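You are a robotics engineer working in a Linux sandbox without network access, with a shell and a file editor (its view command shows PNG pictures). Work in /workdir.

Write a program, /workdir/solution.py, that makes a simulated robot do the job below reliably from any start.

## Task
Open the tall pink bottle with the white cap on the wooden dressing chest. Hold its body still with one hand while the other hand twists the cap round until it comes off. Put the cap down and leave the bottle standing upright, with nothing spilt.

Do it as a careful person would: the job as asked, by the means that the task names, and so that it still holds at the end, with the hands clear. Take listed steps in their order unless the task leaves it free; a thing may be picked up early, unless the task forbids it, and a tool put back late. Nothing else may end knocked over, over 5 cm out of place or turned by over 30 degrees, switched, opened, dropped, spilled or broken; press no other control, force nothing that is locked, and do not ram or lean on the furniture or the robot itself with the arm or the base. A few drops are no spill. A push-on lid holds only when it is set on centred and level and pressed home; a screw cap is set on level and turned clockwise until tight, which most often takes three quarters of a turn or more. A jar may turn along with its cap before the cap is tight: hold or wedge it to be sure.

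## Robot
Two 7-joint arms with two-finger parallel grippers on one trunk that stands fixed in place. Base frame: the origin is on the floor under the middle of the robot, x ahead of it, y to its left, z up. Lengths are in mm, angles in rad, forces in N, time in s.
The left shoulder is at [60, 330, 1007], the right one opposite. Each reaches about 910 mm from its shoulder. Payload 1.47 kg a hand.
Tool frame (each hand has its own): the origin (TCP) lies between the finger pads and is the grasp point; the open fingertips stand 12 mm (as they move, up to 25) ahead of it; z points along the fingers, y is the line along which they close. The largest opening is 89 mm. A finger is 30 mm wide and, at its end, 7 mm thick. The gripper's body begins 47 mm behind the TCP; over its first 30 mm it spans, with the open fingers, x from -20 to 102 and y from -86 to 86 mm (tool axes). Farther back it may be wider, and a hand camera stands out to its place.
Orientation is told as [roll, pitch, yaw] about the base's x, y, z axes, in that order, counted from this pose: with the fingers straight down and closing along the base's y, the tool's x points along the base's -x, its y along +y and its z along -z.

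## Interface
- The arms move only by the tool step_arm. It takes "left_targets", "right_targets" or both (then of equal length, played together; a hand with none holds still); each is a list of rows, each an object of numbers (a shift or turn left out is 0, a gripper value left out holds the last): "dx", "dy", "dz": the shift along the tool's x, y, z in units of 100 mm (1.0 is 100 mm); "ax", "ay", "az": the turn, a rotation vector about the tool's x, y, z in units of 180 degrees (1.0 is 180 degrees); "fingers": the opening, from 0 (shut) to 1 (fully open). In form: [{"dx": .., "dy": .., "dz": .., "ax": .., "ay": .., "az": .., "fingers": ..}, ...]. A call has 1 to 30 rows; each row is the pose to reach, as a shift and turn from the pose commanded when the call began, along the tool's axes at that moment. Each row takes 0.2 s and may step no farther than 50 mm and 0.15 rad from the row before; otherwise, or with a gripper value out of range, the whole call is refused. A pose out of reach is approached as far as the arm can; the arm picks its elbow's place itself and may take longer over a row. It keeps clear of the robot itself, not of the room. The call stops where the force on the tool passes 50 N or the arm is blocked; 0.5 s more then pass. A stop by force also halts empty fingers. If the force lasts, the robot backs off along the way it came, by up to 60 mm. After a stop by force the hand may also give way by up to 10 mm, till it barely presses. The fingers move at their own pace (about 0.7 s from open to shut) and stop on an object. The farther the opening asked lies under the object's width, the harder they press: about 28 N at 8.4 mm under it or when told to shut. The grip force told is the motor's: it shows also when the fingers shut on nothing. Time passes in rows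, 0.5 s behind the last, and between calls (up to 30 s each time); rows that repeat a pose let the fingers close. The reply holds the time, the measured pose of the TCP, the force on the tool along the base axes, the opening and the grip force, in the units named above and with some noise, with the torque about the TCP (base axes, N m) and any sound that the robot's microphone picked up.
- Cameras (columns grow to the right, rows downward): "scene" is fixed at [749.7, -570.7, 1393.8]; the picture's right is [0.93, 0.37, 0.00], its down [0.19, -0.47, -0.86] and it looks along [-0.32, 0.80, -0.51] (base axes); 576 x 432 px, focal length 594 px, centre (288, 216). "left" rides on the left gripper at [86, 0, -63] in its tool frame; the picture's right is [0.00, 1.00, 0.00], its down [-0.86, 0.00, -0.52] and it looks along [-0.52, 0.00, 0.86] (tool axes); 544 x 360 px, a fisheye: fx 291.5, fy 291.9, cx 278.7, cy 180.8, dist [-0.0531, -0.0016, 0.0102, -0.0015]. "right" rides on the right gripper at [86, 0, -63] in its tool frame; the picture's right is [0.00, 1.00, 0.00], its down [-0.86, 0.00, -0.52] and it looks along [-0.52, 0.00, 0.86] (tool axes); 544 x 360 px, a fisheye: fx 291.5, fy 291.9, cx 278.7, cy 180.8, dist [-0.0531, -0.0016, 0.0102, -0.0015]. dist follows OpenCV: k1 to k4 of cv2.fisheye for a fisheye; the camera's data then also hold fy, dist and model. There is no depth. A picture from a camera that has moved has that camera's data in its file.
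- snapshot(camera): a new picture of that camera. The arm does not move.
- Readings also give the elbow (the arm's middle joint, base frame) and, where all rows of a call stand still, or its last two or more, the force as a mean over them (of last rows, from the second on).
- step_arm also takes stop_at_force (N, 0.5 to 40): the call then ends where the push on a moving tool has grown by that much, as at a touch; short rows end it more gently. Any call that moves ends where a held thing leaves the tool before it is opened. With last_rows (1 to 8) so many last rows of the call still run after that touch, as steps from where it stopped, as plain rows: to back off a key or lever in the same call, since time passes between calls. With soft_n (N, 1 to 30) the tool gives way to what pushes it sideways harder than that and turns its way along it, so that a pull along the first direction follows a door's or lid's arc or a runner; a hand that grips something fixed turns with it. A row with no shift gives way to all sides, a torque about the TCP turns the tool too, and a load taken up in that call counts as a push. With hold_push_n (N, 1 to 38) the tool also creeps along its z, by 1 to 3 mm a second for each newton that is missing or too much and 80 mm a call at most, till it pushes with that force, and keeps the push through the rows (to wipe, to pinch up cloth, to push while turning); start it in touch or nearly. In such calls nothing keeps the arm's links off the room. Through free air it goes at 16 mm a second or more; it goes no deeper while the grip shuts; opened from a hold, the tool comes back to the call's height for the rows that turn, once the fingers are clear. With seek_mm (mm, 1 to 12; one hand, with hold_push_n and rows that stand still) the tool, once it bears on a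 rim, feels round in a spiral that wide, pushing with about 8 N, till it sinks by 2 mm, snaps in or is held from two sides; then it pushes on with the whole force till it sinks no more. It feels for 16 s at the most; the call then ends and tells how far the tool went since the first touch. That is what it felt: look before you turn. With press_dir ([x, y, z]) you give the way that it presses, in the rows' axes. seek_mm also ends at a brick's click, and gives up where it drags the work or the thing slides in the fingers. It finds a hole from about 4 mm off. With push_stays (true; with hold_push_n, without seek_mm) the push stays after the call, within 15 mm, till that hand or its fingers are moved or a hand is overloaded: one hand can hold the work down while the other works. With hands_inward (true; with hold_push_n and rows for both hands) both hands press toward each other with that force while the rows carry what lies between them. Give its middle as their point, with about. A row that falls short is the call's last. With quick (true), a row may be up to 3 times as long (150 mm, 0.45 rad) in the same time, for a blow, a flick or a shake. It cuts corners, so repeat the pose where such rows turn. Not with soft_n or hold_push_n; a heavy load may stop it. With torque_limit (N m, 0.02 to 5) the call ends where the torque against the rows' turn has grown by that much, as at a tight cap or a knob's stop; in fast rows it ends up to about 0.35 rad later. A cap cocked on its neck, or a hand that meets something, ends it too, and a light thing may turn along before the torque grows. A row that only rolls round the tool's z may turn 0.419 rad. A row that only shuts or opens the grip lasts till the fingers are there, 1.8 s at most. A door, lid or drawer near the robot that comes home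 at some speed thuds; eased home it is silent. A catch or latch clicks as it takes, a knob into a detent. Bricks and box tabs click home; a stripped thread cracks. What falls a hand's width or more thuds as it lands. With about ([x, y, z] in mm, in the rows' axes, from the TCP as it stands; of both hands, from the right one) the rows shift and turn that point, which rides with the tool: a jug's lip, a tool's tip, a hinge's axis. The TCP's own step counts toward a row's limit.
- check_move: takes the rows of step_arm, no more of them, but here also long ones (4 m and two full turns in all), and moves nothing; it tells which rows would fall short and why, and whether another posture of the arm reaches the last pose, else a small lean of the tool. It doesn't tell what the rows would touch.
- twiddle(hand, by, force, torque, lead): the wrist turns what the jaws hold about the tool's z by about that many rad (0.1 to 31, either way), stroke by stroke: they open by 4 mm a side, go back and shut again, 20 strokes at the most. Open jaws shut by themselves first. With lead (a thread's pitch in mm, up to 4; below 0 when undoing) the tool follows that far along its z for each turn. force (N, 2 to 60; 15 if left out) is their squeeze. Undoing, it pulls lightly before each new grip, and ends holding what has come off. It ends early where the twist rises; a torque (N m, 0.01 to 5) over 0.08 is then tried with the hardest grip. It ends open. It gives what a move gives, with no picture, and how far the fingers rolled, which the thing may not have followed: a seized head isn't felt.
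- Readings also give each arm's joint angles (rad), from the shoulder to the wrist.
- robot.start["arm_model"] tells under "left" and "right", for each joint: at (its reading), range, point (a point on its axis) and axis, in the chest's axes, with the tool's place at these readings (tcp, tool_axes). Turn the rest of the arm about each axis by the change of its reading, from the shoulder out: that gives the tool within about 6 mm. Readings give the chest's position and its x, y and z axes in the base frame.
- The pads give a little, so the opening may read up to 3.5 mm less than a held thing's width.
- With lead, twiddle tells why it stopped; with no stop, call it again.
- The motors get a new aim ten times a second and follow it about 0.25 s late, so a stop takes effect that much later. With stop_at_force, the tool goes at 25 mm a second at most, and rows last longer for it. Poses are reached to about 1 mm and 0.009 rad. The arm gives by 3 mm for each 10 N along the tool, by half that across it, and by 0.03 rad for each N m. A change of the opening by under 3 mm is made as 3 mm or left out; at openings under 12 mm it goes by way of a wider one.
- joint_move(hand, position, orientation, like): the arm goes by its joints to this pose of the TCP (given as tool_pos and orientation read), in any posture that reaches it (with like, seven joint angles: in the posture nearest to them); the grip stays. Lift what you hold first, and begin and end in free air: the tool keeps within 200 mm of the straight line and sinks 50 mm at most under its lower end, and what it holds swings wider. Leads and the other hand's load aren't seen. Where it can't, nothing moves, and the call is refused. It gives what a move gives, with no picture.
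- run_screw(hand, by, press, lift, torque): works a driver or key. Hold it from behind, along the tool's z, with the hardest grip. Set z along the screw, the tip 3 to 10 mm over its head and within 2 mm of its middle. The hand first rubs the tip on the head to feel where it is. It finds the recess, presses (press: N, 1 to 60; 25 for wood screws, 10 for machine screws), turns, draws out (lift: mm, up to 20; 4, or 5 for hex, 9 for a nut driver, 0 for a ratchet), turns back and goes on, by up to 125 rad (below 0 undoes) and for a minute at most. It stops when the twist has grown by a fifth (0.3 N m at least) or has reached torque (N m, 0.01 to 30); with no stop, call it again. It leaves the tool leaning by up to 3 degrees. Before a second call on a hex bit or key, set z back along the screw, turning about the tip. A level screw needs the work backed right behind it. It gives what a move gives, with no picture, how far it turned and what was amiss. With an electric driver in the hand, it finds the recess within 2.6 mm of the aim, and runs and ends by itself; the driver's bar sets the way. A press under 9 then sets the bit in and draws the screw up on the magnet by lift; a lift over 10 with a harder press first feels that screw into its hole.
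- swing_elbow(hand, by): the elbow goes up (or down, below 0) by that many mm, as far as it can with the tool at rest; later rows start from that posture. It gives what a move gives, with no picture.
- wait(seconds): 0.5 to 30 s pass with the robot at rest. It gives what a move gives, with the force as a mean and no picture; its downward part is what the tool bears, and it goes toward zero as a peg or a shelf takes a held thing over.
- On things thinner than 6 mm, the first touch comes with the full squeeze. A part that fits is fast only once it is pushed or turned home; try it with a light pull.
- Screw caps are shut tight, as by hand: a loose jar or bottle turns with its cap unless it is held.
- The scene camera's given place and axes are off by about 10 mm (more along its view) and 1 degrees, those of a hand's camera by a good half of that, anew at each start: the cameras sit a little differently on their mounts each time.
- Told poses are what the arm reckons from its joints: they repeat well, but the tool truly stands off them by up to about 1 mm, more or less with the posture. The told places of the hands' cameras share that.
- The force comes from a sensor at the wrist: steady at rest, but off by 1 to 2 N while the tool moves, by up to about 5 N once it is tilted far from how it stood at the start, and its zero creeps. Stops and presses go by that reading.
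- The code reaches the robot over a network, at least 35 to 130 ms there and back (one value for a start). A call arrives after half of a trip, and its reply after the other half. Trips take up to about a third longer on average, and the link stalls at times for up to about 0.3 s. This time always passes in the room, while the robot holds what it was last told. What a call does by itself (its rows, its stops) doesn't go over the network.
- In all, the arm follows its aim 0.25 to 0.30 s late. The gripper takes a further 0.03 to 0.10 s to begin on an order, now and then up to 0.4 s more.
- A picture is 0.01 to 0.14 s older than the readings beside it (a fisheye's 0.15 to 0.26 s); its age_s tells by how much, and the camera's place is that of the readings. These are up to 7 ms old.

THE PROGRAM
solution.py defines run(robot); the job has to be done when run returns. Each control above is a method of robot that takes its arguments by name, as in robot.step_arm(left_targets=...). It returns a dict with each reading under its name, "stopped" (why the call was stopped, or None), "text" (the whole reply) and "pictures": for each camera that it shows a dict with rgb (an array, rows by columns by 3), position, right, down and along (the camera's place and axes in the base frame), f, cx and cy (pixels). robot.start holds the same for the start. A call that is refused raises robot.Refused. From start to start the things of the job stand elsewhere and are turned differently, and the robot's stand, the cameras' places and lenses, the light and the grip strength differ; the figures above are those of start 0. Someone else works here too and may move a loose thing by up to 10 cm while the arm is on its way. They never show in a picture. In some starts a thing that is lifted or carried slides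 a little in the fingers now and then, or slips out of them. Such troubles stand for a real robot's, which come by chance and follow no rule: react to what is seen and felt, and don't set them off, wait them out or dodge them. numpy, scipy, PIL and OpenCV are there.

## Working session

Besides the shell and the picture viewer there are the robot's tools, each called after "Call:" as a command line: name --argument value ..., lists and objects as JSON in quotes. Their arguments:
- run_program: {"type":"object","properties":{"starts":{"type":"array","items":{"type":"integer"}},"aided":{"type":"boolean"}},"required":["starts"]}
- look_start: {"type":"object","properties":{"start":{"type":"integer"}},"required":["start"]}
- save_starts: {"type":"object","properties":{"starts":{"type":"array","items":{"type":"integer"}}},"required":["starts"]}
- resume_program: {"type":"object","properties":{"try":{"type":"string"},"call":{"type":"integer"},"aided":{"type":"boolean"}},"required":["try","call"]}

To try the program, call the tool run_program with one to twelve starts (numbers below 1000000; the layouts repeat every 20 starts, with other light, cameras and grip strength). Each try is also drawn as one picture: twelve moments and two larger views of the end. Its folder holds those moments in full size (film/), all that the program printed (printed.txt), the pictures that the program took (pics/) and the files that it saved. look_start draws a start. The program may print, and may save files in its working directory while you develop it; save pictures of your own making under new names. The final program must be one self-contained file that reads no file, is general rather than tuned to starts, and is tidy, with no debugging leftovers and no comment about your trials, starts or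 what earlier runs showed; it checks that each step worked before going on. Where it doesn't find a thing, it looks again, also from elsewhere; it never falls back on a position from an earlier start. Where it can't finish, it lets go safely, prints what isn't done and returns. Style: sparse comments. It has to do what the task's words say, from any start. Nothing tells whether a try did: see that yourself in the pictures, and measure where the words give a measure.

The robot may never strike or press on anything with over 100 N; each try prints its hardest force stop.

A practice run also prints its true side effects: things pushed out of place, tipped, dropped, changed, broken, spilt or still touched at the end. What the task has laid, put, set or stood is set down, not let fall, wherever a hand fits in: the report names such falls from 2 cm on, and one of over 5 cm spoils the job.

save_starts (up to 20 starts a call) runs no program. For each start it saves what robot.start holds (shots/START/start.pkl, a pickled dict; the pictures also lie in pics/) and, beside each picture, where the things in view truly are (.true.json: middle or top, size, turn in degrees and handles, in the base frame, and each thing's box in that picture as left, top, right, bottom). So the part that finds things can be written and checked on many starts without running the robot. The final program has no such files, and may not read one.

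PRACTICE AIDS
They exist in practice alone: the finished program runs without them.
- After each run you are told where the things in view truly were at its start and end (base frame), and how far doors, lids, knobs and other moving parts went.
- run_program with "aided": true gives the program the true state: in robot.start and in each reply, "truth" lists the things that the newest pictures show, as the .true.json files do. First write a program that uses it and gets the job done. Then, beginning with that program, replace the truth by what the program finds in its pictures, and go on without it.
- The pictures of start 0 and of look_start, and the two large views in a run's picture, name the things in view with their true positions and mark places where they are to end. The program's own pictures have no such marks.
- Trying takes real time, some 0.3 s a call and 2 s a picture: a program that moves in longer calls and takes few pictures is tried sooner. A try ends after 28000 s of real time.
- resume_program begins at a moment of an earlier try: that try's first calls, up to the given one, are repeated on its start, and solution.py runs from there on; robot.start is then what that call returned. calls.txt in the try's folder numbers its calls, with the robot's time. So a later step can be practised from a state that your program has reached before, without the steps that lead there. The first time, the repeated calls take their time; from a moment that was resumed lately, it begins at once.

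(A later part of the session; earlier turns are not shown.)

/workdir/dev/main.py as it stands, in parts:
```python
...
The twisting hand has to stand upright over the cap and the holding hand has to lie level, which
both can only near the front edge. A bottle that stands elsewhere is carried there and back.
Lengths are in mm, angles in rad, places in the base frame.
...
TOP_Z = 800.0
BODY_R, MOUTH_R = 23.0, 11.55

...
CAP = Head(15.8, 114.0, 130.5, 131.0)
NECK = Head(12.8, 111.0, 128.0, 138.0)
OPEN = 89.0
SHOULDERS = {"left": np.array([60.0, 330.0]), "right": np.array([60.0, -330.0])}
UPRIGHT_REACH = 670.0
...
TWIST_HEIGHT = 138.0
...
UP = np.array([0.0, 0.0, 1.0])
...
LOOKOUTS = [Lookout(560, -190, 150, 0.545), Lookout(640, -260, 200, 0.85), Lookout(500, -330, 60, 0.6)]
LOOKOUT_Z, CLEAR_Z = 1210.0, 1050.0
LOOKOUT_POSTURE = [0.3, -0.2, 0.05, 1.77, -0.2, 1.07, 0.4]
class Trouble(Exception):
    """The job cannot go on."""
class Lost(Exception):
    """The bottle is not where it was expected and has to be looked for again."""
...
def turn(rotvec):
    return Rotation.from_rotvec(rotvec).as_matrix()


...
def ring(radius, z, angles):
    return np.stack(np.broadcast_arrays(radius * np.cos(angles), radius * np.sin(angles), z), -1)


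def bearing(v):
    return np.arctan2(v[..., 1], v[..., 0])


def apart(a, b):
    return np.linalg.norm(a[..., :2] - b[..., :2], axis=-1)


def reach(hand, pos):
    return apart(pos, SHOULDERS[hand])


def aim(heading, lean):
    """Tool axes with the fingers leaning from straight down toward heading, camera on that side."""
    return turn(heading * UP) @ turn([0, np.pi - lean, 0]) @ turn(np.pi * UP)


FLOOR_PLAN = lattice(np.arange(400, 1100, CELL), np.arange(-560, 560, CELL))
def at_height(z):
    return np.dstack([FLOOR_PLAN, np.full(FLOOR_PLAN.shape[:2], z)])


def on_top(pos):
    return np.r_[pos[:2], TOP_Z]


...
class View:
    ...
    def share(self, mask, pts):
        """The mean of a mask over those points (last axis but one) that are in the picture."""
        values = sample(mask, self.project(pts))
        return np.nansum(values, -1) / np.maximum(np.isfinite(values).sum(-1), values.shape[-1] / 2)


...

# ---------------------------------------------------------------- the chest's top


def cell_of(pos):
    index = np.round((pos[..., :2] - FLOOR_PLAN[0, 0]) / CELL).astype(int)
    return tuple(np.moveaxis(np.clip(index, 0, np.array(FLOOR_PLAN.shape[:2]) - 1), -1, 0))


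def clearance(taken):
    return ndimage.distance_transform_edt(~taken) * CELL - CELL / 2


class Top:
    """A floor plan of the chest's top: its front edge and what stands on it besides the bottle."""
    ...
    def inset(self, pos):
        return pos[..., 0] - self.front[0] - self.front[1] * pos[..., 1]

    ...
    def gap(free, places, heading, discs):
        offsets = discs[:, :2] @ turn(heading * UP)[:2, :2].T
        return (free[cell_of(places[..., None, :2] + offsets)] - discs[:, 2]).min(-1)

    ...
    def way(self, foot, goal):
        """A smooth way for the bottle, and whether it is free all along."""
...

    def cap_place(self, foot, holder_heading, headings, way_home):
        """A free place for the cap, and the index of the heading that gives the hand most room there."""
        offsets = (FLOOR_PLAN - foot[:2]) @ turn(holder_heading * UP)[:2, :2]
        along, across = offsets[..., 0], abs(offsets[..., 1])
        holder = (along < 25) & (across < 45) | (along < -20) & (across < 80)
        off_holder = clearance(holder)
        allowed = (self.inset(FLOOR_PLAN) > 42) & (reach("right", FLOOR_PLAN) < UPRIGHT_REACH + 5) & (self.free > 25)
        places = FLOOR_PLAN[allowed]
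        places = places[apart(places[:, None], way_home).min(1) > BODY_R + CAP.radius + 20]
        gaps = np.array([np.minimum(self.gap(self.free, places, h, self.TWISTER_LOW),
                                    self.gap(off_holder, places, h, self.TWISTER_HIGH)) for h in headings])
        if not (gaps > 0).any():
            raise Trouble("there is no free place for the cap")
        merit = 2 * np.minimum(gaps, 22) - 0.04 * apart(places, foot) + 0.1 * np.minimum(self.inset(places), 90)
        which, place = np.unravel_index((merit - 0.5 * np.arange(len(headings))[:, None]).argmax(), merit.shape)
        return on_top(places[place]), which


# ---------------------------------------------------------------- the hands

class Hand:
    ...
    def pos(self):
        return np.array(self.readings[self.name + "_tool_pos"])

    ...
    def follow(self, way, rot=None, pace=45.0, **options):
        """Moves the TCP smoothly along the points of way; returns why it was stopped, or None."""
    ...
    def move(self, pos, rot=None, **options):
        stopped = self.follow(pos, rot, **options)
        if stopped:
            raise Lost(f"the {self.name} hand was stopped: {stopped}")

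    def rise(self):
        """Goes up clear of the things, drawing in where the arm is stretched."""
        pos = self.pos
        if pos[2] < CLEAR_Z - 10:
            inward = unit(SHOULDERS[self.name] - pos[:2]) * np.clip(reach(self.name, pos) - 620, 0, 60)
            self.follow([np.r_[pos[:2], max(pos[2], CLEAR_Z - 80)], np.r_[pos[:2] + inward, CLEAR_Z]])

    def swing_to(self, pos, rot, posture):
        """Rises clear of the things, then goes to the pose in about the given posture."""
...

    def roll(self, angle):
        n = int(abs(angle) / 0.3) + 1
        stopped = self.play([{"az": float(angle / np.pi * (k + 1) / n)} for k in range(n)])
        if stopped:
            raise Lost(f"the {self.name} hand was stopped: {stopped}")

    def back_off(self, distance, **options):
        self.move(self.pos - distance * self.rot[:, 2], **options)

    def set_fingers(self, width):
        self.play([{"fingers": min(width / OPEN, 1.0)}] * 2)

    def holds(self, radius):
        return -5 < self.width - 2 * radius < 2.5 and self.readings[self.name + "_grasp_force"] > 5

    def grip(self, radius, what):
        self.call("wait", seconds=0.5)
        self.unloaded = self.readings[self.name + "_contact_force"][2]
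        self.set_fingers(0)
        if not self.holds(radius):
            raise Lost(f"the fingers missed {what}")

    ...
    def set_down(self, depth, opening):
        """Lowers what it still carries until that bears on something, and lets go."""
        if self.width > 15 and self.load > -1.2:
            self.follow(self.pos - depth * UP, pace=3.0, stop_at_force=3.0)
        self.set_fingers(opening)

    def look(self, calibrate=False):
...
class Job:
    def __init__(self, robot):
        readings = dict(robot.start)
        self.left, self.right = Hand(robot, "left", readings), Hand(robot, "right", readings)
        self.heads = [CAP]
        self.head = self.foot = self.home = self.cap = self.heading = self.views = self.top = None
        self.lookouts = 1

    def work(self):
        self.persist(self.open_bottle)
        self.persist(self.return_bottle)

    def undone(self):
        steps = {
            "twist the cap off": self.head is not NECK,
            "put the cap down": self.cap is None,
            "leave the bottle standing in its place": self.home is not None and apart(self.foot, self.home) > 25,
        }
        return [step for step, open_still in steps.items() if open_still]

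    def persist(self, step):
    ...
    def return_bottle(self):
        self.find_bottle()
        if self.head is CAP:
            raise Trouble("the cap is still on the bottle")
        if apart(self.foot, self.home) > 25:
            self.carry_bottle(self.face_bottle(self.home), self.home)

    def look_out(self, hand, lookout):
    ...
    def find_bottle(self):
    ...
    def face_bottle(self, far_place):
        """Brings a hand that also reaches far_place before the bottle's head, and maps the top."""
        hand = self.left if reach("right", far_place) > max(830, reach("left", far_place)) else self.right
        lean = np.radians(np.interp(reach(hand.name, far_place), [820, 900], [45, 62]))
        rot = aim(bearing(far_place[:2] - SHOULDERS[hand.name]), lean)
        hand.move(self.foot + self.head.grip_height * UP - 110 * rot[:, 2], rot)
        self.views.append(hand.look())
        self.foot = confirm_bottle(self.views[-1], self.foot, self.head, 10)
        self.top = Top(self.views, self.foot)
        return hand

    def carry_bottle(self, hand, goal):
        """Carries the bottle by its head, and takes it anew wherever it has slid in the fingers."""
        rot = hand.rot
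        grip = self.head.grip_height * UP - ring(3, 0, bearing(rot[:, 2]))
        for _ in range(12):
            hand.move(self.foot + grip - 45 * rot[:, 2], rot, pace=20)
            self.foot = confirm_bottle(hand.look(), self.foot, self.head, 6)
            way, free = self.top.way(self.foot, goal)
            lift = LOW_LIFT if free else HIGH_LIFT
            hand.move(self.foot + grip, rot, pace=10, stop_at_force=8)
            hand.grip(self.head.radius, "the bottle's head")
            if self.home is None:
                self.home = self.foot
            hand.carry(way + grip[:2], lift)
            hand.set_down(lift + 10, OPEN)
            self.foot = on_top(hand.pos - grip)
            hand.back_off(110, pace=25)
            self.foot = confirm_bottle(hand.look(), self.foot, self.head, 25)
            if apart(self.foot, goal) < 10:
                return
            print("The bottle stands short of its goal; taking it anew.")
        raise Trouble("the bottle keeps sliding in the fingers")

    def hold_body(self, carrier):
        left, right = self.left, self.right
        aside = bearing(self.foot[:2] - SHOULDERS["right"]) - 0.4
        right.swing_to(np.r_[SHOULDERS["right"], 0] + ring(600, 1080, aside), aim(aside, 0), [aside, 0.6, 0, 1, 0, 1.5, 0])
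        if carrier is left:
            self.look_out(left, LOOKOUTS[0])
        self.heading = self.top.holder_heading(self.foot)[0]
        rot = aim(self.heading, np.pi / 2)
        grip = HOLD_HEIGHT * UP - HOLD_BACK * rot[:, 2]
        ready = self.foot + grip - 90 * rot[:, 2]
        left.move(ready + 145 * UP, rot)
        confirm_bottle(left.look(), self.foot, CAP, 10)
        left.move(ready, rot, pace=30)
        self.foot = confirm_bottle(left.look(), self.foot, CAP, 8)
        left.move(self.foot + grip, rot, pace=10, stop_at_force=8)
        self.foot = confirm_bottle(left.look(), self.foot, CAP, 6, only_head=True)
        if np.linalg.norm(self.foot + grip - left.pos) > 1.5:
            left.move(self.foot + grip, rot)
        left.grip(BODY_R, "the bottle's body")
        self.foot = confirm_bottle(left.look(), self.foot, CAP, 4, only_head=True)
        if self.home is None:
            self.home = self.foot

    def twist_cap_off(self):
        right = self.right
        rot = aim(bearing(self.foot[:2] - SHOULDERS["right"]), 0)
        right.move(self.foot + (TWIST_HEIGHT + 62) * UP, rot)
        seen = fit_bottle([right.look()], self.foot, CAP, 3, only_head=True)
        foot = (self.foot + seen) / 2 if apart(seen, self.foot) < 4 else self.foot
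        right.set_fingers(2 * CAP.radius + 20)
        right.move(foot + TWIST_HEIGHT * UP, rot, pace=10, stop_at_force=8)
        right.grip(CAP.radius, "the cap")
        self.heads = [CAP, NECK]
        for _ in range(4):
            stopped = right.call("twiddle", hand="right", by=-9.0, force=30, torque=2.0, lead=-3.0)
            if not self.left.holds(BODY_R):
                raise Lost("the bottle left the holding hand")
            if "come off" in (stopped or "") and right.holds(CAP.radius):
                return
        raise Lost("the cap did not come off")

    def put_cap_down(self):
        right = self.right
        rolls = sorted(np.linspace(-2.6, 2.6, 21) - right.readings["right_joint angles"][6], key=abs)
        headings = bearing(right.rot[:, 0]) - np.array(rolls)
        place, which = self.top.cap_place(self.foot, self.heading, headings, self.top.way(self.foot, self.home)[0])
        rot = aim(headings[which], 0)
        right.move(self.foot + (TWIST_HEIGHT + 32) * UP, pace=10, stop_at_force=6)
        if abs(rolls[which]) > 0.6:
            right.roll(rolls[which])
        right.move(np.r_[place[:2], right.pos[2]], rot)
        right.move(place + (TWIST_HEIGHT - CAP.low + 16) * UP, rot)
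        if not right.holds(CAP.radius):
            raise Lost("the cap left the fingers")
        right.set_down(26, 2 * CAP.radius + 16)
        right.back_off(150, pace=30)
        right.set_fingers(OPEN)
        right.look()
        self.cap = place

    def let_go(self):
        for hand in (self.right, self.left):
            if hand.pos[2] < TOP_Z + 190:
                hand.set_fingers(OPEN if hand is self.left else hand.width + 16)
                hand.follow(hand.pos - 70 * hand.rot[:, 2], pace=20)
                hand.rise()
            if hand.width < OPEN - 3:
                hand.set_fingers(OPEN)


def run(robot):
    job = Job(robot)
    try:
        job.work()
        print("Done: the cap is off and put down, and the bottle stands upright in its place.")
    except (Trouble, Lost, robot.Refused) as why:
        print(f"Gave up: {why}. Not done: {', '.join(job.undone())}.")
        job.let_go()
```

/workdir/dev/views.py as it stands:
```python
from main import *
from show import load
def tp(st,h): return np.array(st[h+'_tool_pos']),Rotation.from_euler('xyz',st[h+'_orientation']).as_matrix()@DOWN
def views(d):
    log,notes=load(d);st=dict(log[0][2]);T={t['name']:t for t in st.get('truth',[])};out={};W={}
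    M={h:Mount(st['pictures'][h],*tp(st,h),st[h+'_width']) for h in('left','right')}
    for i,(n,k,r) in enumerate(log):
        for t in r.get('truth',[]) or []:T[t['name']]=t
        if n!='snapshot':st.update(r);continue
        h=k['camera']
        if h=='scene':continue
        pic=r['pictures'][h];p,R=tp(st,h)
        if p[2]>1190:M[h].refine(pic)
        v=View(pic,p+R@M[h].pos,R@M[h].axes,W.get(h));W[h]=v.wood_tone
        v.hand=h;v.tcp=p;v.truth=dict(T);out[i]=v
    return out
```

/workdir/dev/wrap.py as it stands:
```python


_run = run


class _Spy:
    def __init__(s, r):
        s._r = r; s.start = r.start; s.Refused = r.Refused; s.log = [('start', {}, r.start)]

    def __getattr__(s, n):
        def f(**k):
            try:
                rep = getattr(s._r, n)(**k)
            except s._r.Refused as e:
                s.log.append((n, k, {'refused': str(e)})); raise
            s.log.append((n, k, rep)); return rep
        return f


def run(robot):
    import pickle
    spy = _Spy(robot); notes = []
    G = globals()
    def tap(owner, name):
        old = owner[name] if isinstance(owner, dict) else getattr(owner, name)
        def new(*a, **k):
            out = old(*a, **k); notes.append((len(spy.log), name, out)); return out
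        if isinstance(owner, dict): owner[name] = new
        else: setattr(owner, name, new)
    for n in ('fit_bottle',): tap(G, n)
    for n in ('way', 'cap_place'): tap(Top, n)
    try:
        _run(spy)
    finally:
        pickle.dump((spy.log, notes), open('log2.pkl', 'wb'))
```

```bash
cd /workdir/dev && python3 show.py 008_start55 | cut -c1-100 | sed 's/ q \[.*//' 
```

```text
0 start right [701.0, 147.0, 864.0] 0 [701.0, 147.0, 923.0] [] 
1 joint r 0 t4 [ 560.1 -190.7 1210.2] w 88.8 g0 F [-0.1  0.6  0.1]
2 joint l 0 t8 [ 560.2  149.8 1209.7] w 88.8 g0 F [-0.2 -0.1  0.4]
4 snapshot right [701.0, 147.0, 864.0] 0 [701.0, 147.0, 923.0] [] 
6 snapshot left [701.0, 147.0, 864.0] 0 [701.0, 147.0, 923.0] [array([701.2, 146.5, 800. ])] 
7 step_ r 11 t14 [ 639.2  100.6 1009.8] w 88.8 g0 F [-0.1  0.9  0.6]
9 snapshot right [701.0, 147.0, 864.0] 0 [701.0, 147.0, 923.0] [array([699.9, 146.9, 800. ])] 
10 step_ r 6 t17 [671.2 126.7 963.7] w 88.8 g0 F [0.1 0.7 0.4]
12 snapshot right [701.0, 147.0, 864.0] 0 [701.0, 147.0, 923.0] [array([700.4, 147.1, 800. ])] 
13 step_ r 7 t21 [698.5 145.4 930.4] w 88.8 g0 F [-0.3  1.2  0.6]
15 step_ r 2 t23 [698.2 145.6 930.3] w 31.2 g28 F [0.5 1.  0.6]
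16 step_ r 3 t24 [698.6 146.1 944.4] w 31.2 g28 F [ 0.   0.9 -1.2]
17 step_ r 5 t26 [693.1 125.6 944.1] w 31.2 g28 F [-0.1  0.7 -0.8]
18 step_ r 5 t28 [693.5 102.8 945.3] w 31.2 g27 F [ 0.1  0.9 -0.8]
19 step_ r 6 t30 [694.1  77.6 944.1] w 31.2 g28 F [-0.3  1.1 -1.1]
20 step_ r 5 t31 [693.   54.6 945.1] w 31.2 g28 F [ 0.   0.7 -1.5]
21 step_ r 6 t33 [693.9  29.8 943.9] w 31.2 g28 F [-0.4  0.5 -1. ]
22 step_ r 5 t35 [692.9   6.5 944.3] w 31.2 g28 F [ 0.1  0.9 -0.9]
23 step_ r 6 t37 [693.9 -17.9 944.5] w 31.2 g28 F [-0.3  0.4 -1.1]
24 step_ r 5 t38 [685.2 -37.7 944.9] w 31.2 g28 F [-0.1  0.8 -1. ]
25 step_ r 6 t40 [665.8 -57.6 944.6] w 31.2 g28 F [-0.1  1.2 -0.7]
26 step_ r 5 t42 [649.5 -73.6 943.8] w 31.2 g28 F [ 0.   0.7 -1. ]
27 step_ r 4 t44 [641.8 -82.  944.8] w 31.2 g28 F [-0.1  0.9 -1.1]
28 step_ r 11 t46 [642.  -82.  930.5] w 31.2 g28 F [-0.1  1.2  0.5]
29 step_ r 2 t47 [642.1 -82.1 930.6] w 88.8 g0 F [-0.3  0.5  0.4]
30 step_ r 7 t49 [ 579.5 -129.  1007.9] w 88.8 g0 F [0.2 1.  0.4]
32 snapshot right [645.0, -81.0, 864.0] 0 [645.0, -81.0, 923.0] [array([644.8, -80.7, 800. ])] 
33 step_ r 3 t52 [ 579.  -128.8 1049.8] w 88.8 g0 F [0.  0.5 0.4]
34 joint r 0 t54 [ 659.9 -327.9 1079.6] w 88.8 g0 F [-0.4  0.   0. ]
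35 step_ l 11 t58 [ 555.6  -40.5 1007. ] w 88.8 g0 F [0.  0.  0.3]
37 snapshot left [645.0, -81.0, 864.0] 0 [645.0, -81.0, 923.0] [array([647.9, -82.4, 800. ])] 
38 step_ l 7 t61 [555.9 -38.8 861.9] w 88.8 g0 F [ 0.1 -0.1  0.6]
40 snapshot left [645.0, -81.0, 864.0] 0 [645.0, -81.0, 923.0] [array([644.3, -81. , 800. ])] 
41 step_ l 11 t66 [637.5 -76.9 862.4] w 88.8 g0 F [0.  0.  0.3]
43 snapshot left [645.0, -81.0, 864.0] 0 [645.0, -81.0, 923.0] [array([645.9, -81.4, 800. ])] 
44 step_ l 3 t69 [638.1 -78.2 861.5] w 88.8 g0 F [0.1 0.  0.5]
46 step_ l 2 t71 [638.2 -78.2 861.8] w 45.3 g28 F [0.  0.  0.5]
48 snapshot left [645.0, -81.0, 864.0] 0 [645.0, -81.0, 923.0] [array([645.5, -81.9, 800. ])] 
49 step_ r 8 t75 [647.  -82.3 999.9] w 88.8 g0 F [-0.2 -0.2  0.2]
51 snapshot right [645.0, -81.0, 864.0] 0 [645.0, -81.0, 923.0] [array([644.5, -81.4, 800. ])] 
52 step_ r 2 t77 [647.  -82.3 999.9] w 51.9 g0 F [-0.3  0.   0. ]
53 step_ r 9 t80 [645.1 -81.2 937.8] w 51.9 g0 F [-0.2 -0.1  0. ]
55 step_ r 2 t83 [644.8 -81.2 937.8] w 30.9 g28 F [-0.1 -0.3 -0.2]
56 twidd r 0 t106 [644.5 -81.9 946.6] w 30.9 g28 F [-0.1 -0.3 -0.2]
57 step_ r 5 t108 [645.6 -81.4 969.6] w 30.9 g28 F [ 0.  -0.1 -0.1]
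58 step_ r 6 t110 [ 632.  -232.2  969.5] w 30.9 g28 F [-0.3 -0.1 -0.2]
59 step_ r 5 t111 [ 632.  -231.8  840.2] w 30.9 g28 F [-0.1 -0.4 -0.1]
60 step_ r 11 t114 [ 632.4 -232.1  824.7] w 30.9 g28 F [-0.1  0.1  0.4]
61 step_ r 2 t115 [ 632.3 -232.1  824.7] w 48.0 g0 F [-0.2  0.1  0.2]
62 step_ r 8 t117 [ 631.7 -232.   974.3] w 48.0 g0 F [-0.1  0.1 -0.1]
63 step_ r 2 t118 [ 631.9 -232.1  974.3] w 88.8 g0 F [ 0.   0.1 -0.2]
65 snapshot right [645.0, -82.0, 864.0] 0 [631.0, -230.0, 808.0] [] 
66 step_ l 2 t121 [637.8 -78.6 862. ] w 88.8 g0 F [ 0.3 -0.2  0.2]
67 step_ l 8 t123 [538.1 -32.4 862. ] w 88.8 g0 F [0.5 0.1 0.4]
68 step_ r 4 t124 [ 632.2 -231.7 1049.8] w 88.8 g0 F [-0.2  0.   0.1]
69 joint r 0 t129 [ 559.9 -189.8 1210.2] w 88.8 g0 F [0.2 0.2 0.6]
70 step_ l 7 t131 [ 537.9  -32.  1050.8] w 88.8 g0 F [ 0.1 -0.1  0.1]
71 joint l 0 t134 [ 560.3  149.4 1210.4] w 88.8 g0 F [ 0.1 -0.1  0.1]
73 snapshot right [645.0, -82.0, 864.0] 0 [631.0, -230.0, 808.0] [] 
75 snapshot left [645.0, -82.0, 864.0] 0 [631.0, -230.0, 808.0] [array([644.9, -80.7, 800. ])] 
76 step_ r 8 t139 [ 583.  -126.3 1015.4] w 88.8 g0 F [-0.2  1.1  1. ]
78 snapshot right [645.0, -82.0, 864.0] 0 [631.0, -230.0, 808.0] [array([644. , -81.7, 800. ])] 
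79 step_ r 6 t142 [ 615.7 -101.5  969.2] w 88.8 g0 F [-0.4  0.5  0.9]
81 snapshot right [645.0, -82.0, 864.0] 0 [631.0, -230.0, 808.0] [array([643.7, -81.6, 800. ])] 
82 step_ r 7 t146 [641.1 -83.9 938. ] w 88.8 g0 F [-0.1  1.1  0.8]
84 step_ r 2 t149 [640.9 -83.7 938.3] w 25.5 g28 F [0.  0.9 0.3]
85 step_ r 3 t150 [641.  -83.7 952.2] w 25.5 g28 F [-0.2  0.8 -0.5]
86 step_ r 5 t152 [634.1 -62.1 952.2] w 25.5 g28 F [-0.3  0.7 -0.8]
87 step_ r 6 t154 [633.4 -37.2 952.8] w 25.5 g28 F [-0.2  0.8 -0.8]
88 step_ r 5 t156 [634.2 -14.9 951.3] w 25.5 g28 F [-0.2  0.5 -0.8]
89 step_ r 6 t157 [632.8  11.  952.6] w 25.5 g28 F [-0.2  0.3 -0.8]
90 step_ r 5 t159 [634.8  33.8 952.3] w 25.5 g28 F [-0.4  0.8 -0.7]
91 step_ r 5 t161 [645.4  50.6 951.5] w 25.5 g28 F [-0.3  0.4 -0.9]
92 step_ r 6 t163 [665.4  70.8 953.1] w 25.5 g28 F [-0.3  1.  -1. ]
93 step_ r 5 t164 [681.7  85.9 951.7] w 25.5 g28 F [-0.2  0.9 -0.4]
94 step_ r 6 t166 [697.1 105.7 952.5] w 25.5 g28 F [-0.4  0.6 -0.4]
95 step_ r 6 t168 [696.7 130.3 952.2] w 25.5 g28 F [-0.2  1.  -0.7]
96 step_ r 4 t170 [698.3 145.7 952. ] w 25.5 g28 F [-0.5  0.8 -0.6]
97 step_ r 11 t172 [698.6 145.7 938.2] w 25.5 g28 F [0.  0.8 0.9]
98 step_ r 2 t173 [698.6 145.7 938. ] w 88.8 g0 F [-0.1  0.6  1.1]
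99 step_ r 7 t175 [ 635.1   98.4 1014.8] w 88.8 g0 F [-0.5  0.6  0.6]
101 snapshot right [703.0, 148.0, 864.0] 0 [631.0, -230.0, 808.0] [array([701.7, 147.5, 800. ])] 
```

View /workdir/runs/008_start48/film.png

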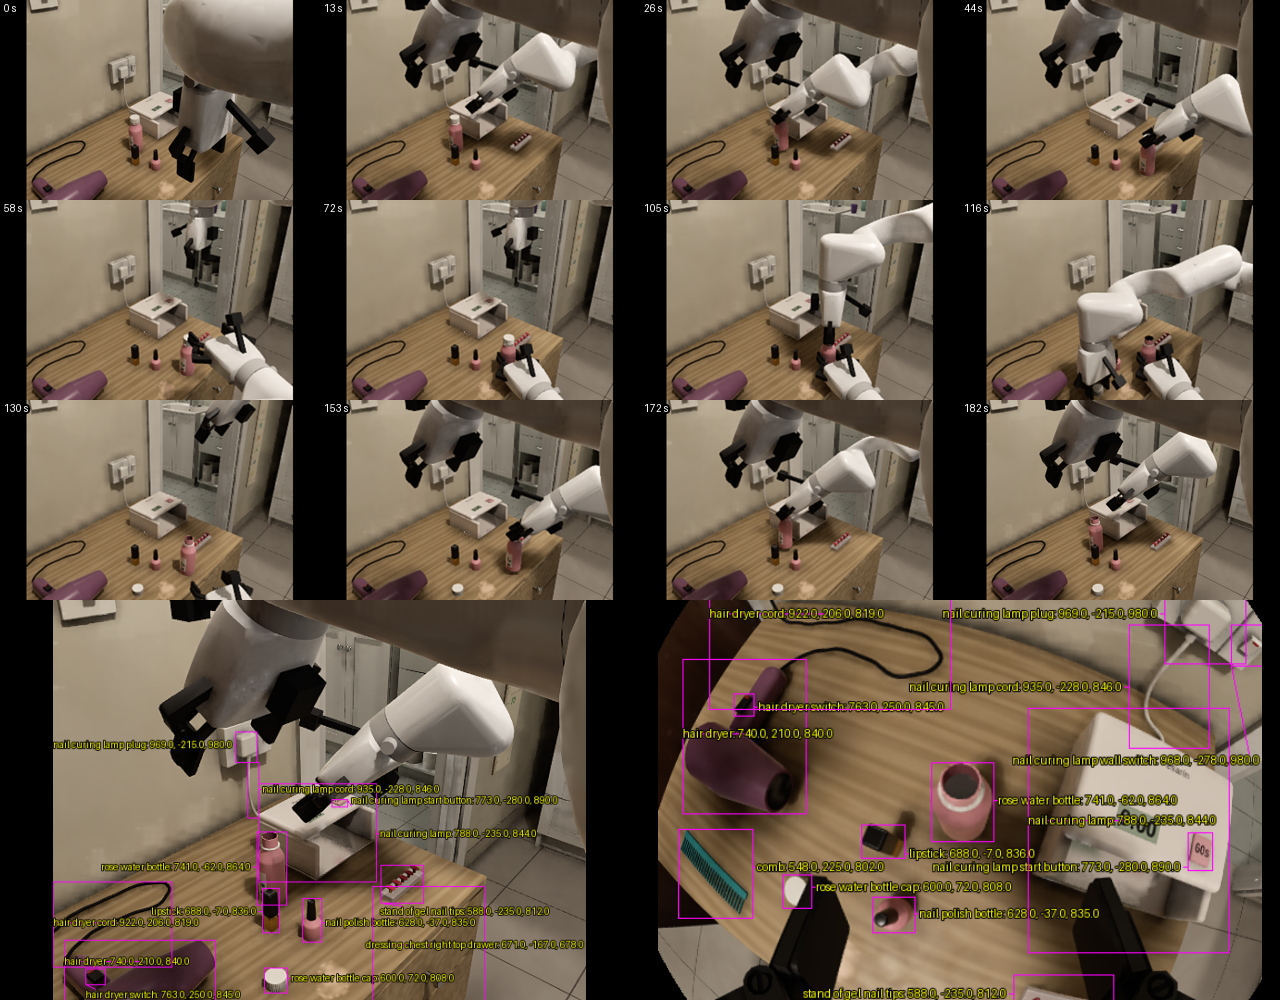

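```bash
cd /workdir/dev && cat > exp2.py <<'EOF'
import numpy as np
def run(robot):
    robot.step_arm(right_targets=[{"fingers": 0.6}]*2)
    robot.wait(seconds=2)
    r=robot.snapshot(camera="right")
    print([t for t in r["truth"] if "cap" in t["name"]])
    robot.step_arm(left_targets=[{"fingers": 1}]*2)
    robot.step_arm(left_targets=[{"dz": -0.2*k} for k in range(1,6)])
EOF
cp ../solution.py sol_backup.py; cp exp2.py ../solution.py; sed -n 56,60p ../runs/008_start55/calls.txt
```

```text
56 106.0 s twiddle
57 107.8 s step_arm
58 109.5 s step_arm
59 111.3 s step_arm
60 113.5 s step_arm
```

Call:
resume_program --try "008_start55" --call 58 --aided true

```text
start 55: the program ran to its end; ended at 117 s after 5 calls; force stops 0; side effects: rose water was pushed out of place; picture: runs/009_start55/film.png
truly, at the start (base frame, mm): rose water bottle middle [701.0, 147.0, 864.0], turned -3.0 degrees; laundry door lever middle [431.0, 558.0, 1021.0], turned to -0.0 degrees (shut 0.0, open 40.0); rose water bottle cap middle [701.0, 147.0, 923.0], turned -3.0 degrees; laundry door middle [719.0, 568.0, 999.0], turned to 92.0 degrees (shut 0.0, open 100.0); comb middle [648.0, 225.0, 802.0], turned -95.0 degrees; stand of gel nail tips middle [688.0, -235.0, 812.0], turned -90.0 degrees
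truly, at the end (base frame, mm): rose water bottle middle [645.0, -82.0, 864.0], turned -3.0 degrees; rose water bottle cap middle [631.0, -274.0, 808.0], turned -37.0 degrees; stand of gel nail tips middle [688.0, -235.0, 812.0], turned -90.0 degrees; nail polish bottle middle [767.0, -105.0, 835.0], turned -90.0 degrees; nail curing lamp start button middle [873.0, -280.0, 890.0], slid to -0.0 (shut 0.0, open 3.0); lipstick middle [827.0, -75.0, 836.0], turned -90.0 degrees; comb middle [648.0, 225.0, 802.0], turned -95.0 degrees; nail curing lamp middle [888.0, -235.0, 844.0], turned -90.0 degrees; dressing chest right top drawer middle [771.0, -167.0, 678.0], slid to 0.0 (shut 0.0, open 351.0); hair dryer middle [841.0, 210.0, 840.0], turned -90.0 degrees; dressing chest left top drawer middle [771.0, 217.0, 678.0], slid to 0.0 (shut 0.0, open 351.0); dressing chest right third drawer middle [771.0, -167.0, 530.0], slid to 0.0 (shut 0.0, open 351.0); hair dryer switch middle [863.0, 250.0, 845.0], turned to -11.0 degrees (shut -11.0, open 11.0)
truly, parts that move: laundry door lever turns from 0 (shut) to 40 (open) degrees: -0 at the start, -0 to -0 on the way, -0 at the end; laundry door turns from 0 (shut) to 100 (open) degrees: 92 at the start, 92 to 92 on the way, 92 at the end; hair dryer switch turns from -11 (shut) to 11 (open) degrees: -11 at the start, -11 to -11 on the way, -11 at the end; dressing chest left top drawer slides from 0 (shut) to 351 (open) mm: 0 at the start, 0 to 0 on the way, 0 at the end; dressing chest right top drawer slides from 0 (shut) to 351 (open) mm: 0 at the start, 0 to 0 on the way, 0 at the end; hair dryer wall switch turns from -11 (shut) to 11 (open) degrees: 11 at the start, 11 to 11 on the way, 11 at the end; dressing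 chest left third drawer slides from 0 (shut) to 351 (open) mm: 0 at the start, 0 to 0 on the way, 0 at the end; nail curing lamp start button slides from 0 (shut) to 3 (open) mm: -0 at the start, -0 to -0 on the way, -0 at the end
[{'name': 'rose water bottle cap', 'centre': [631.0, -274.0, 808.0], 'size': [32.0, 32.0, 17.0], 'yaw': -37.0, 'tilt': 0, 'foot_top_z': [800.0, 817.0]}]
```

```bash
cd /workdir/dev && python3 - <<'EOF'
s=open('main.py').read()
old='''        right.move(place + (TWIST_HEIGHT - CAP.low + 16) * UP, rot)
'''
assert old in s
s=s.replace(old,'''        right.move(place + 110 * UP, rot)
        right.set_fingers(55)
''')
open('../solution.py','w').write(s+open('wrap.py').read())
EOF
```

```text
(no output)
```

Call:
run_program --starts '[47]' --aided true

```text
start 47: the program ran to its end; ended at 100 s after 56 calls; force stops 0; side effects: none; picture: runs/010_start47/film.png
truly, at the start (base frame, mm): rose water bottle middle [548.0, -125.0, 864.0], turned 12.0 degrees; rose water bottle cap middle [548.0, -125.0, 923.0], turned 12.0 degrees; comb middle [548.0, 225.0, 802.0], turned -95.0 degrees; stand of gel nail tips middle [588.0, -235.0, 812.0], turned -90.0 degrees
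truly, at the end (base frame, mm): rose water bottle middle [548.0, -126.0, 864.0], turned 12.0 degrees; nail curing lamp start button middle [773.0, -280.0, 890.0], slid to -0.0 (shut 0.0, open 3.0); stand of gel nail tips middle [588.0, -235.0, 812.0], turned -90.0 degrees; hair dryer middle [740.0, 210.0, 840.0], turned -90.0 degrees; comb middle [548.0, 225.0, 802.0], turned -95.0 degrees; hair dryer switch middle [763.0, 250.0, 845.0], turned to -11.0 degrees (shut -11.0, open 11.0); nail polish bottle middle [729.0, -105.0, 835.0], turned -90.0 degrees; rose water bottle cap middle [639.0, -11.0, 808.0], turned -26.0 degrees; nail curing lamp middle [788.0, -235.0, 844.0], turned -90.0 degrees
truly, parts that move: nail curing lamp start button slides from 0 (shut) to 3 (open) mm: -0 at the start, -0 to -0 on the way, -0 at the end; hair dryer switch turns from -11 (shut) to 11 (open) degrees: -11 at the start, -11 to -11 on the way, -11 at the end; dressing chest right top drawer slides from 0 (shut) to 351 (open) mm: 0 at the start, 0 to 0 on the way, 0 at the end; nail curing lamp wall switch turns from -11 (shut) to 11 (open) degrees: 11 at the start, 11 to 11 on the way, 11 at the end; dressing chest right third drawer slides from 0 (shut) to 351 (open) mm: 0 at the start, 0 to 0 on the way, 0 at the end; dressing chest left top drawer slides from 0 (shut) to 351 (open) mm: 0 at the start, 0 to 0 on the way, 0 at the end
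Looking again: the cap left the fingers.
Done: the cap is off and put down, and the bottle stands upright in its place.
```

```bash
cd /workdir/dev && python3 - <<'EOF'
s=open('main.py').read()
def rep(a,b):
    global s
    assert s.count(a)==1,a
    s=s.replace(a,b)
rep('''# ---------------------------------------------------------------- the chest's top
''','''def search_cap(views, allowed):
    """Where on the allowed part of the floor plan the loose cap lies, or None."""
    places, angles = at_height(TOP_Z)[allowed][:, None], np.arange(8) * np.pi / 4
    score = 0
    for view in views:
        white = view.white * (1 - view.wood)
        score += view.share(white, places + ring(7, 9, angles)) * (1 - view.share(white, places + ring(34, 9, angles)))
    print(score.max() / len(views))
    if score.max() < 0.3 * len(views):
        return None
    return places[(score > 0.8 * score.max()) & (apart(places[:, 0], places[score.argmax()]) < 25), 0].mean(0)


# ---------------------------------------------------------------- the chest's top
''')
open('main.py','w').write(s)
EOF
cat > t28.py <<'EOF'
from views import *
np.set_printoptions(precision=1,suppress=True,linewidth=200)
for d in ['008_start55','008_start60','008_start48','008_start51','010_start47']:
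    V=views(d);K=list(V);f=on_top(V[K[0]].truth['rose water bottle']['centre']);top=Top([V[k] for k in K[:3]],f)
    ok=(top.free>10)&(top.inset(FLOOR_PLAN)>0)
    print(d,'no cap',search_cap([V[k] for k in K[:2]],ok&(apart(FLOOR_PLAN,f)>35)))
    far=[k for k in K if V[k].tcp[2]>1190][2:4];c=on_top(V[far[1]].truth['rose water bottle cap']['centre']);f=on_top(V[far[1]].truth['rose water bottle']['centre'])
    ok&=apart(FLOOR_PLAN,f)>35
    print(' far',search_cap([V[k] for k in far],ok)-c,' elsewhere',search_cap([V[k] for k in far],ok&(apart(FLOOR_PLAN,c)>45)))
    k=K[K.index(far[0])-1];r=search_cap([V[k]],apart(FLOOR_PLAN,c)<30);print(' near',V[k].tcp,None if r is None else r-c)
EOF
python3 t28.py | paste -sd' ' | sed 's/ 0\([01][0-9]_start\)/\n0\1/g'
```

```text
0.5
008_start55 no cap [722.8 250.4 800. ] 1.0 0.37455907233110064  far [ 0.8 -1.1  0. ]  elsewhere [1031.8  417.7  800. ] 1.0  near [ 631.9 -232.1  974.3] [1.2 0.9 0. ] 0.5
008_start60 no cap [767.7  -7.7 800. ] 1.0 0.36039697039892  far [ 2.2 -0.6  0. ]  elsewhere [ 491.3 -380.   800. ] 1.0  near [659.7 -52.1 975. ] [1. 0. 0.] 0.5668247906093618
008_start48 no cap [ 781.6 -125.6  800. ] 1.0 0.4170439288119682  far [-0.6  1.2  0. ]  elsewhere [1065.3  284.7  800. ] 1.0  near [599.6  72.4 974.9] [ 1.6 -0.9  0. ] 0.5
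008_start51 no cap [711.1 -40.6 800. ] 1.0 0.30089086295189615  far [-0.6 -3.7  0. ]  elsewhere [ 542. -426.  800.] 1.0  near [ 583.4 -259.7  974.8] [ 1.6 -0.9  0. ] 0.5
010_start47 no cap [ 533.  -210.5  800. ] 1.0 0.4780898385749091  far [ 1. -1.  0.]  elsewhere [1026.  -271.3  800. ] 0.0  near [ 548.9 -125.   998.2] None
```

```bash
cd /workdir/dev && python3 - <<'EOF'
s=open('main.py').read()
def rep(a,b):
    global s
    assert s.count(a)==1,a
    s=s.replace(a,b)
def between(a,b,new):
    global s
    i=s.index(a);j=s.index(b,i) if b else len(s)
    s=s[:i]+new+s[j:]
rep('''    print(score.max() / len(views))
    if score.max() < 0.3 * len(views):
        return None
    return places[(''','''    if score.max() < 0.62 * len(views):
        return None
    return places[(''')
rep("BODY_R, MOUTH_R = 23.0, 11.55","BODY_R, MOUTH_R, CAP_HEIGHT = 23.0, 11.55, 17.0")
between('    def cap_place(','# ---------------------------------------------------------------- the hands','''    def place_near(self, goal):
        """The goal, or the nearest place for the bottle if something lies there."""
        if self.free[cell_of(goal)] > BODY_R + 2:
            return goal
        places = FLOOR_PLAN[(self.free > BODY_R + 4) & (apart(FLOOR_PLAN, goal) < 36)]
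        if not len(places):
            raise Lost("the bottle's place is taken")
        return on_top(places[apart(places, goal).argmin()])

    def twister_gaps(self, places, headings, tall):
        """The room that the upright hand has low over the places, for each heading."""
        off_tall = clearance(tall)
        return np.array([np.minimum(self.gap(self.free, places, h, self.TWISTER_LOW),
                                    self.gap(off_tall, places, h, self.TWISTER_HIGH)) for h in headings])

    def cap_place(self, foot, holder_heading, headings, way_home):
        """A free place for the cap, and the index of the heading that gives the hand most room there."""
        offsets = (FLOOR_PLAN - foot[:2]) @ turn(holder_heading * UP)[:2, :2]
        along, across = offsets[..., 0], abs(offsets[..., 1])
        holder = (along < 25) & (across < 45) | (along < -20) & (across < 80)
        allowed = (self.inset(FLOOR_PLAN) > 42) & (reach("right", FLOOR_PLAN) < UPRIGHT_REACH + 5) & (self.free > 25)
        places = FLOOR_PLAN[allowed]
        places = places[apart(places[:, None], way_home).min(1) > BODY_R + CAP.radius + 20]
        gaps = self.twister_gaps(places, headings, holder)
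        if not (gaps > 0).any():
            raise Lost("there is no free place for the cap")
        merit = 2 * np.minimum(gaps, 22) - 0.04 * apart(places, foot) + 0.1 * np.minimum(self.inset(places), 90)
        merit -= 0.5 * np.arange(len(headings))[:, None] + 1000 * (gaps <= 0)
        which, place = np.unravel_index(merit.argmax(), merit.shape)
        return on_top(places[place]), which


''')
rep('''    def roll(self, angle):''','''    def rolls(self):
        """The rolls that the wrist allows, least first, and the upright hand's heading after each."""
        rolls = np.array(sorted(np.linspace(-2.6, 2.6, 21) - self.readings[self.name + "_joint angles"][6], key=abs))
        return rolls, bearing(self.rot[:, 0]) - rolls

    def roll(self, angle):''')
rep('''    def grip(self, radius, what):''','''    def grip(self, what, *radii):''')
rep('''        if not self.holds(radius):
            raise Lost(f"the fingers missed {what}")''','''        if not any(map(self.holds, radii)):
            raise Lost(f"the fingers missed {what}")''')
rep('if self.width > 15 and self.load','if self.width > 12 and self.load')
rep('''hand.grip(self.head.radius, "the bottle's head")''','''hand.grip("the bottle's head", self.head.radius)''')
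rep('''left.grip(BODY_R, "the bottle's body")''','''left.grip("the bottle's body", BODY_R)''')
rep('''right.grip(CAP.radius, "the cap")''','''right.grip("the cap", CAP.radius)''')
rep('''        self.head = self.foot = self.home = self.cap = self.heading = self.views = self.top = None
''','''        self.head = self.foot = self.home = self.cap = self.heading = None
        self.views = self.top = self.work_top = None
''')
rep('''        self.persist(self.return_bottle)

''','''        self.persist(self.return_bottle)
        if self.cap is None:
            self.persist(self.fetch_cap)

''')
rep("apart(self.foot, self.home) > 25,","apart(self.foot, self.home) > 46,")
rep('''            self.carry_bottle(self.face_bottle(self.home), self.home)
''','''            hand = self.face_bottle(self.home)
            self.carry_bottle(hand, self.top.place_near(self.home))
''')
rep('''        self.heads = [CAP, NECK]
''','''        self.heads, self.work_top = [CAP, NECK], self.top
''')
between('    def put_cap_down(','def run(robot)','''    def put_cap_down(self):
        right = self.right
        rolls, headings = right.rolls()
        place, which = self.top.cap_place(self.foot, self.heading, headings, self.top.way(self.foot, self.home)[0])
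        rot = aim(headings[which], 0)
        right.move(self.foot + (TWIST_HEIGHT + 32) * UP, pace=10, stop_at_force=6)
        if abs(rolls[which]) > 0.6:
            right.roll(rolls[which])
        right.move(np.r_[place[:2], right.pos[2]], rot)
        right.move(place + (TWIST_HEIGHT - CAP.low + 16) * UP, rot)
        self.release_cap(place)

    def release_cap(self, place):
        right = self.right
        if right.width < 12:
            raise Lost("the cap left the fingers")
        right.set_down(26, 2 * CAP.radius + 16)
        right.back_off(150, pace=30)
        right.set_fingers(OPEN)
        self.cap = search_cap([right.look()], apart(FLOOR_PLAN, place) < 30)

    def fetch_cap(self):
        """Finds a cap that has slipped out of the fingers, picks it up and sets it down."""
        right = self.right
        self.find_bottle()
        bottle = apart(FLOOR_PLAN, self.foot) < BODY_R
        cap = search_cap(self.views, (self.work_top.free > 8) & ~bottle)
        if cap is None:
            raise Lost("the cap is not in view")
        if reach("right", cap) > UPRIGHT_REACH + 20:
            raise Trouble("the cap slipped and lies on the top, out of reach")
        self.left.swing_to([480, 300, LOOKOUT_Z], aim(0, LOOKOUTS[0].lean), LOOKOUT_POSTURE)
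        right.move(cap + 170 * UP, aim(bearing(cap[:2] - SHOULDERS["right"]), 0))
        cap = search_cap([right.look()], apart(FLOOR_PLAN, cap) < 25)
        if cap is None:
            raise Lost("the cap is not where it was")
        rolls, headings = right.rolls()
        gaps = np.minimum(self.work_top.twister_gaps(cap, headings, bottle), 15)
        if gaps.max() < 2:
            raise Trouble("the cap slipped and lies on the top, where the hand has no room")
        right.roll(rolls[gaps.argmax()])
        right.set_fingers(2 * CAP.radius + 24)
        right.move(cap + 60 * UP, pace=30)
        right.move(cap + 28 * UP, pace=10, stop_at_force=5)
        right.grip("the cap", CAP.radius, CAP_HEIGHT / 2)
        right.move(right.pos + 10 * UP)
        self.release_cap(cap)
        if self.cap is None:
            raise Lost("the cap did not stay where it was put")

    def let_go(self):
        """Sets down what the hands hold and takes them up out of the way."""
        for hand in (self.right, self.left):
            if hand.pos[2] < CLEAR_Z - 40:
                if hand.readings[hand.name + "_grasp_force"] > 5:
                    hand.set_down(hand.pos[2] - TOP_Z, max(hand.width, 2 * CAP.radius) + 20)
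                hand.follow(hand.pos - 70 * hand.rot[:, 2], pace=20)
                hand.rise()
            if hand.width < OPEN - 3:
                hand.set_fingers(OPEN)


''')
open('main.py','w').write(s)
old='''        right.move(place + (TWIST_HEIGHT - CAP.low + 16) * UP, rot)
'''
assert old in s
s=s.replace(old,'''        right.move(place + 150 * UP, rot @ turn([0, 0.35, 0]))
        right.set_fingers(55)
        raise Lost("test drop")
''')
s=s.replace('hand = self.left if reach("right", far_place) > max(830, reach("left", far_place)) else self.right','hand = self.left if far_place[1] > 50 else self.right')
open('../solution.py','w').write(s+open('wrap.py').read())
EOF
```

```text
(no output)
```

Call:
run_program --starts '[47,66]' --aided true

```text
start 47: the program ran to its end; ended at 102 s after 50 calls; force stops 0; side effects: none; picture: runs/011_start47/film.png
truly, at the start (base frame, mm): rose water bottle middle [548.0, -125.0, 864.0], turned 12.0 degrees; rose water bottle cap middle [548.0, -125.0, 923.0], turned 12.0 degrees; comb middle [548.0, 225.0, 802.0], turned -95.0 degrees; stand of gel nail tips middle [588.0, -235.0, 812.0], turned -90.0 degrees
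truly, at the end (base frame, mm): rose water bottle middle [548.0, -125.0, 864.0], turned 12.0 degrees; rose water bottle cap middle [639.0, -18.0, 808.0], turned -25.0 degrees; nail polish bottle middle [729.0, -105.0, 835.0], turned -90.0 degrees; lipstick middle [789.0, -75.0, 836.0], turned -90.0 degrees; stand of gel nail tips middle [588.0, -235.0, 812.0], turned -90.0 degrees; nail curing lamp middle [788.0, -235.0, 844.0], turned -90.0 degrees; hair dryer middle [740.0, 210.0, 840.0], turned -90.0 degrees; nail curing lamp start button middle [773.0, -280.0, 890.0], slid to -0.0 (shut 0.0, open 3.0); dressing chest right top drawer middle [671.0, -167.0, 678.0], slid to 0.0 (shut 0.0, open 351.0); comb middle [548.0, 225.0, 802.0], turned -95.0 degrees; hair dryer switch middle [763.0, 250.0, 845.0], turned to -11.0 degrees (shut -11.0, open 11.0); nail curing lamp cord middle [935.0, -228.0, 846.0]; nail curing lamp plug middle [969.0, -215.0, 980.0], turned -90.0 degrees; hair dryer cord middle [922.0, 206.0, 819.0]; nail curing lamp wall switch middle [968.0, -278.0, 980.0], turned to 11.0 degrees (shut -11.0, open 11.0)
truly, parts that move: nail curing lamp start button slides from 0 (shut) to 3 (open) mm: -0 at the start, -0 to -0 on the way, -0 at the end; hair dryer switch turns from -11 (shut) to 11 (open) degrees: -11 at the start, -11 to -11 on the way, -11 at the end; dressing chest right top drawer slides from 0 (shut) to 351 (open) mm: 0 at the start, 0 to 0 on the way, 0 at the end; nail curing lamp wall switch turns from -11 (shut) to 11 (open) degrees: 11 at the start, 11 to 11 on the way, 11 at the end; dressing chest right third drawer slides from 0 (shut) to 351 (open) mm: 0 at the start, 0 to 0 on the way, 0 at the end; dressing chest left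 top drawer slides from 0 (shut) to 351 (open) mm: 0 at the start, 0 to 0 on the way, 0 at the end
Looking again: the right hand was stopped: it fell short.
Gave up: the right hand cannot get clear. Not done: twist the cap off, put the cap down.

start 66: the program ran to its end; ended at 130 s after 70 calls; force stops 0; side effects: rose water/cap tipped; rose water/cap on the floor; rose water was pushed out of place; picture: runs/011_start66/film.png
truly, at the start (base frame, mm): rose water bottle middle [731.0, 74.0, 864.0], turned -104.0 degrees; comb middle [548.0, 225.0, 802.0], turned -95.0 degrees; laundry door lever middle [331.0, 558.0, 1021.0], turned to -0.0 degrees (shut 0.0, open 40.0); rose water bottle cap middle [731.0, 74.0, 923.0], turned -104.0 degrees; hair dryer middle [741.0, 210.0, 840.0], turned -90.0 degrees; stand of gel nail tips middle [588.0, -235.0, 812.0], turned -90.0 degrees; nail polish bottle middle [628.0, -38.0, 835.0], turned -90.0 degrees; laundry door middle [619.0, 568.0, 999.0], turned to 92.0 degrees (shut 0.0, open 100.0); hair dryer switch middle [763.0, 250.0, 845.0], turned to -11.0 degrees (shut -11.0, open 11.0); lipstick middle [688.0, -8.0, 836.0], turned -90.0 degrees
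truly, at the end (base frame, mm): rose water bottle middle [553.0, 33.0, 864.0], turned -104.0 degrees; nail polish bottle middle [628.0, -38.0, 835.0], turned -90.0 degrees; lipstick middle [688.0, -8.0, 836.0], turned -90.0 degrees; nail curing lamp start button middle [773.0, -280.0, 890.0], slid to -0.0 (shut 0.0, open 3.0); stand of gel nail tips middle [588.0, -235.0, 812.0], turned -90.0 degrees; nail curing lamp middle [788.0, -235.0, 844.0], turned -90.0 degrees; comb middle [548.0, 225.0, 802.0], turned -95.0 degrees; dressing chest right top drawer middle [671.0, -167.0, 678.0], slid to 0.0 (shut 0.0, open 351.0); nail curing lamp plug middle [969.0, -215.0, 980.0], turned -90.0 degrees; nail curing lamp cord middle [935.0, -228.0, 846.0]; nail curing lamp wall switch middle [968.0, -278.0, 980.0], turned to 11.0 degrees (shut -11.0, open 11.0); hair dryer middle [741.0, 210.0, 840.0], turned -90.0 degrees; hair dryer switch middle [763.0, 250.0, 845.0], turned to -11.0 degrees (shut -11.0, open 11.0)
truly, parts that move: laundry door lever turns from 0 (shut) to 40 (open) degrees: -0 at the start, -0 to -0 on the way, -0 at the end; laundry door turns from 0 (shut) to 100 (open) degrees: 92 at the start, 92 to 92 on the way, 92 at the end; hair dryer switch turns from -11 (shut) to 11 (open) degrees: -11 at the start, -11 to -11 on the way, -11 at the end; nail curing lamp start button slides from 0 (shut) to 3 (open) mm: -0 at the start, -0 to -0 on the way, -0 at the end; dressing chest left top drawer slides from 0 (shut) to 351 (open) mm: 0 at the start, 0 to 0 on the way, 0 at the end; hair dryer wall switch turns from -11 (shut) to 11 (open) degrees: 11 at the start, 11 to 11 on the way, 11 at the end; dressing chest right top drawer slides from 0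 (shut) to 351 (open) mm: 0 at the start, 0 to 0 on the way, 0 at the end; nail curing lamp wall switch turns from -11 (shut) to 11 (open) degrees: 11 at the start, 11 to 11 on the way, 11 at the end
Looking again: test drop.
Gave up: the right hand cannot get clear. Not done: twist the cap off, put the cap down, leave the bottle standing in its place.
```

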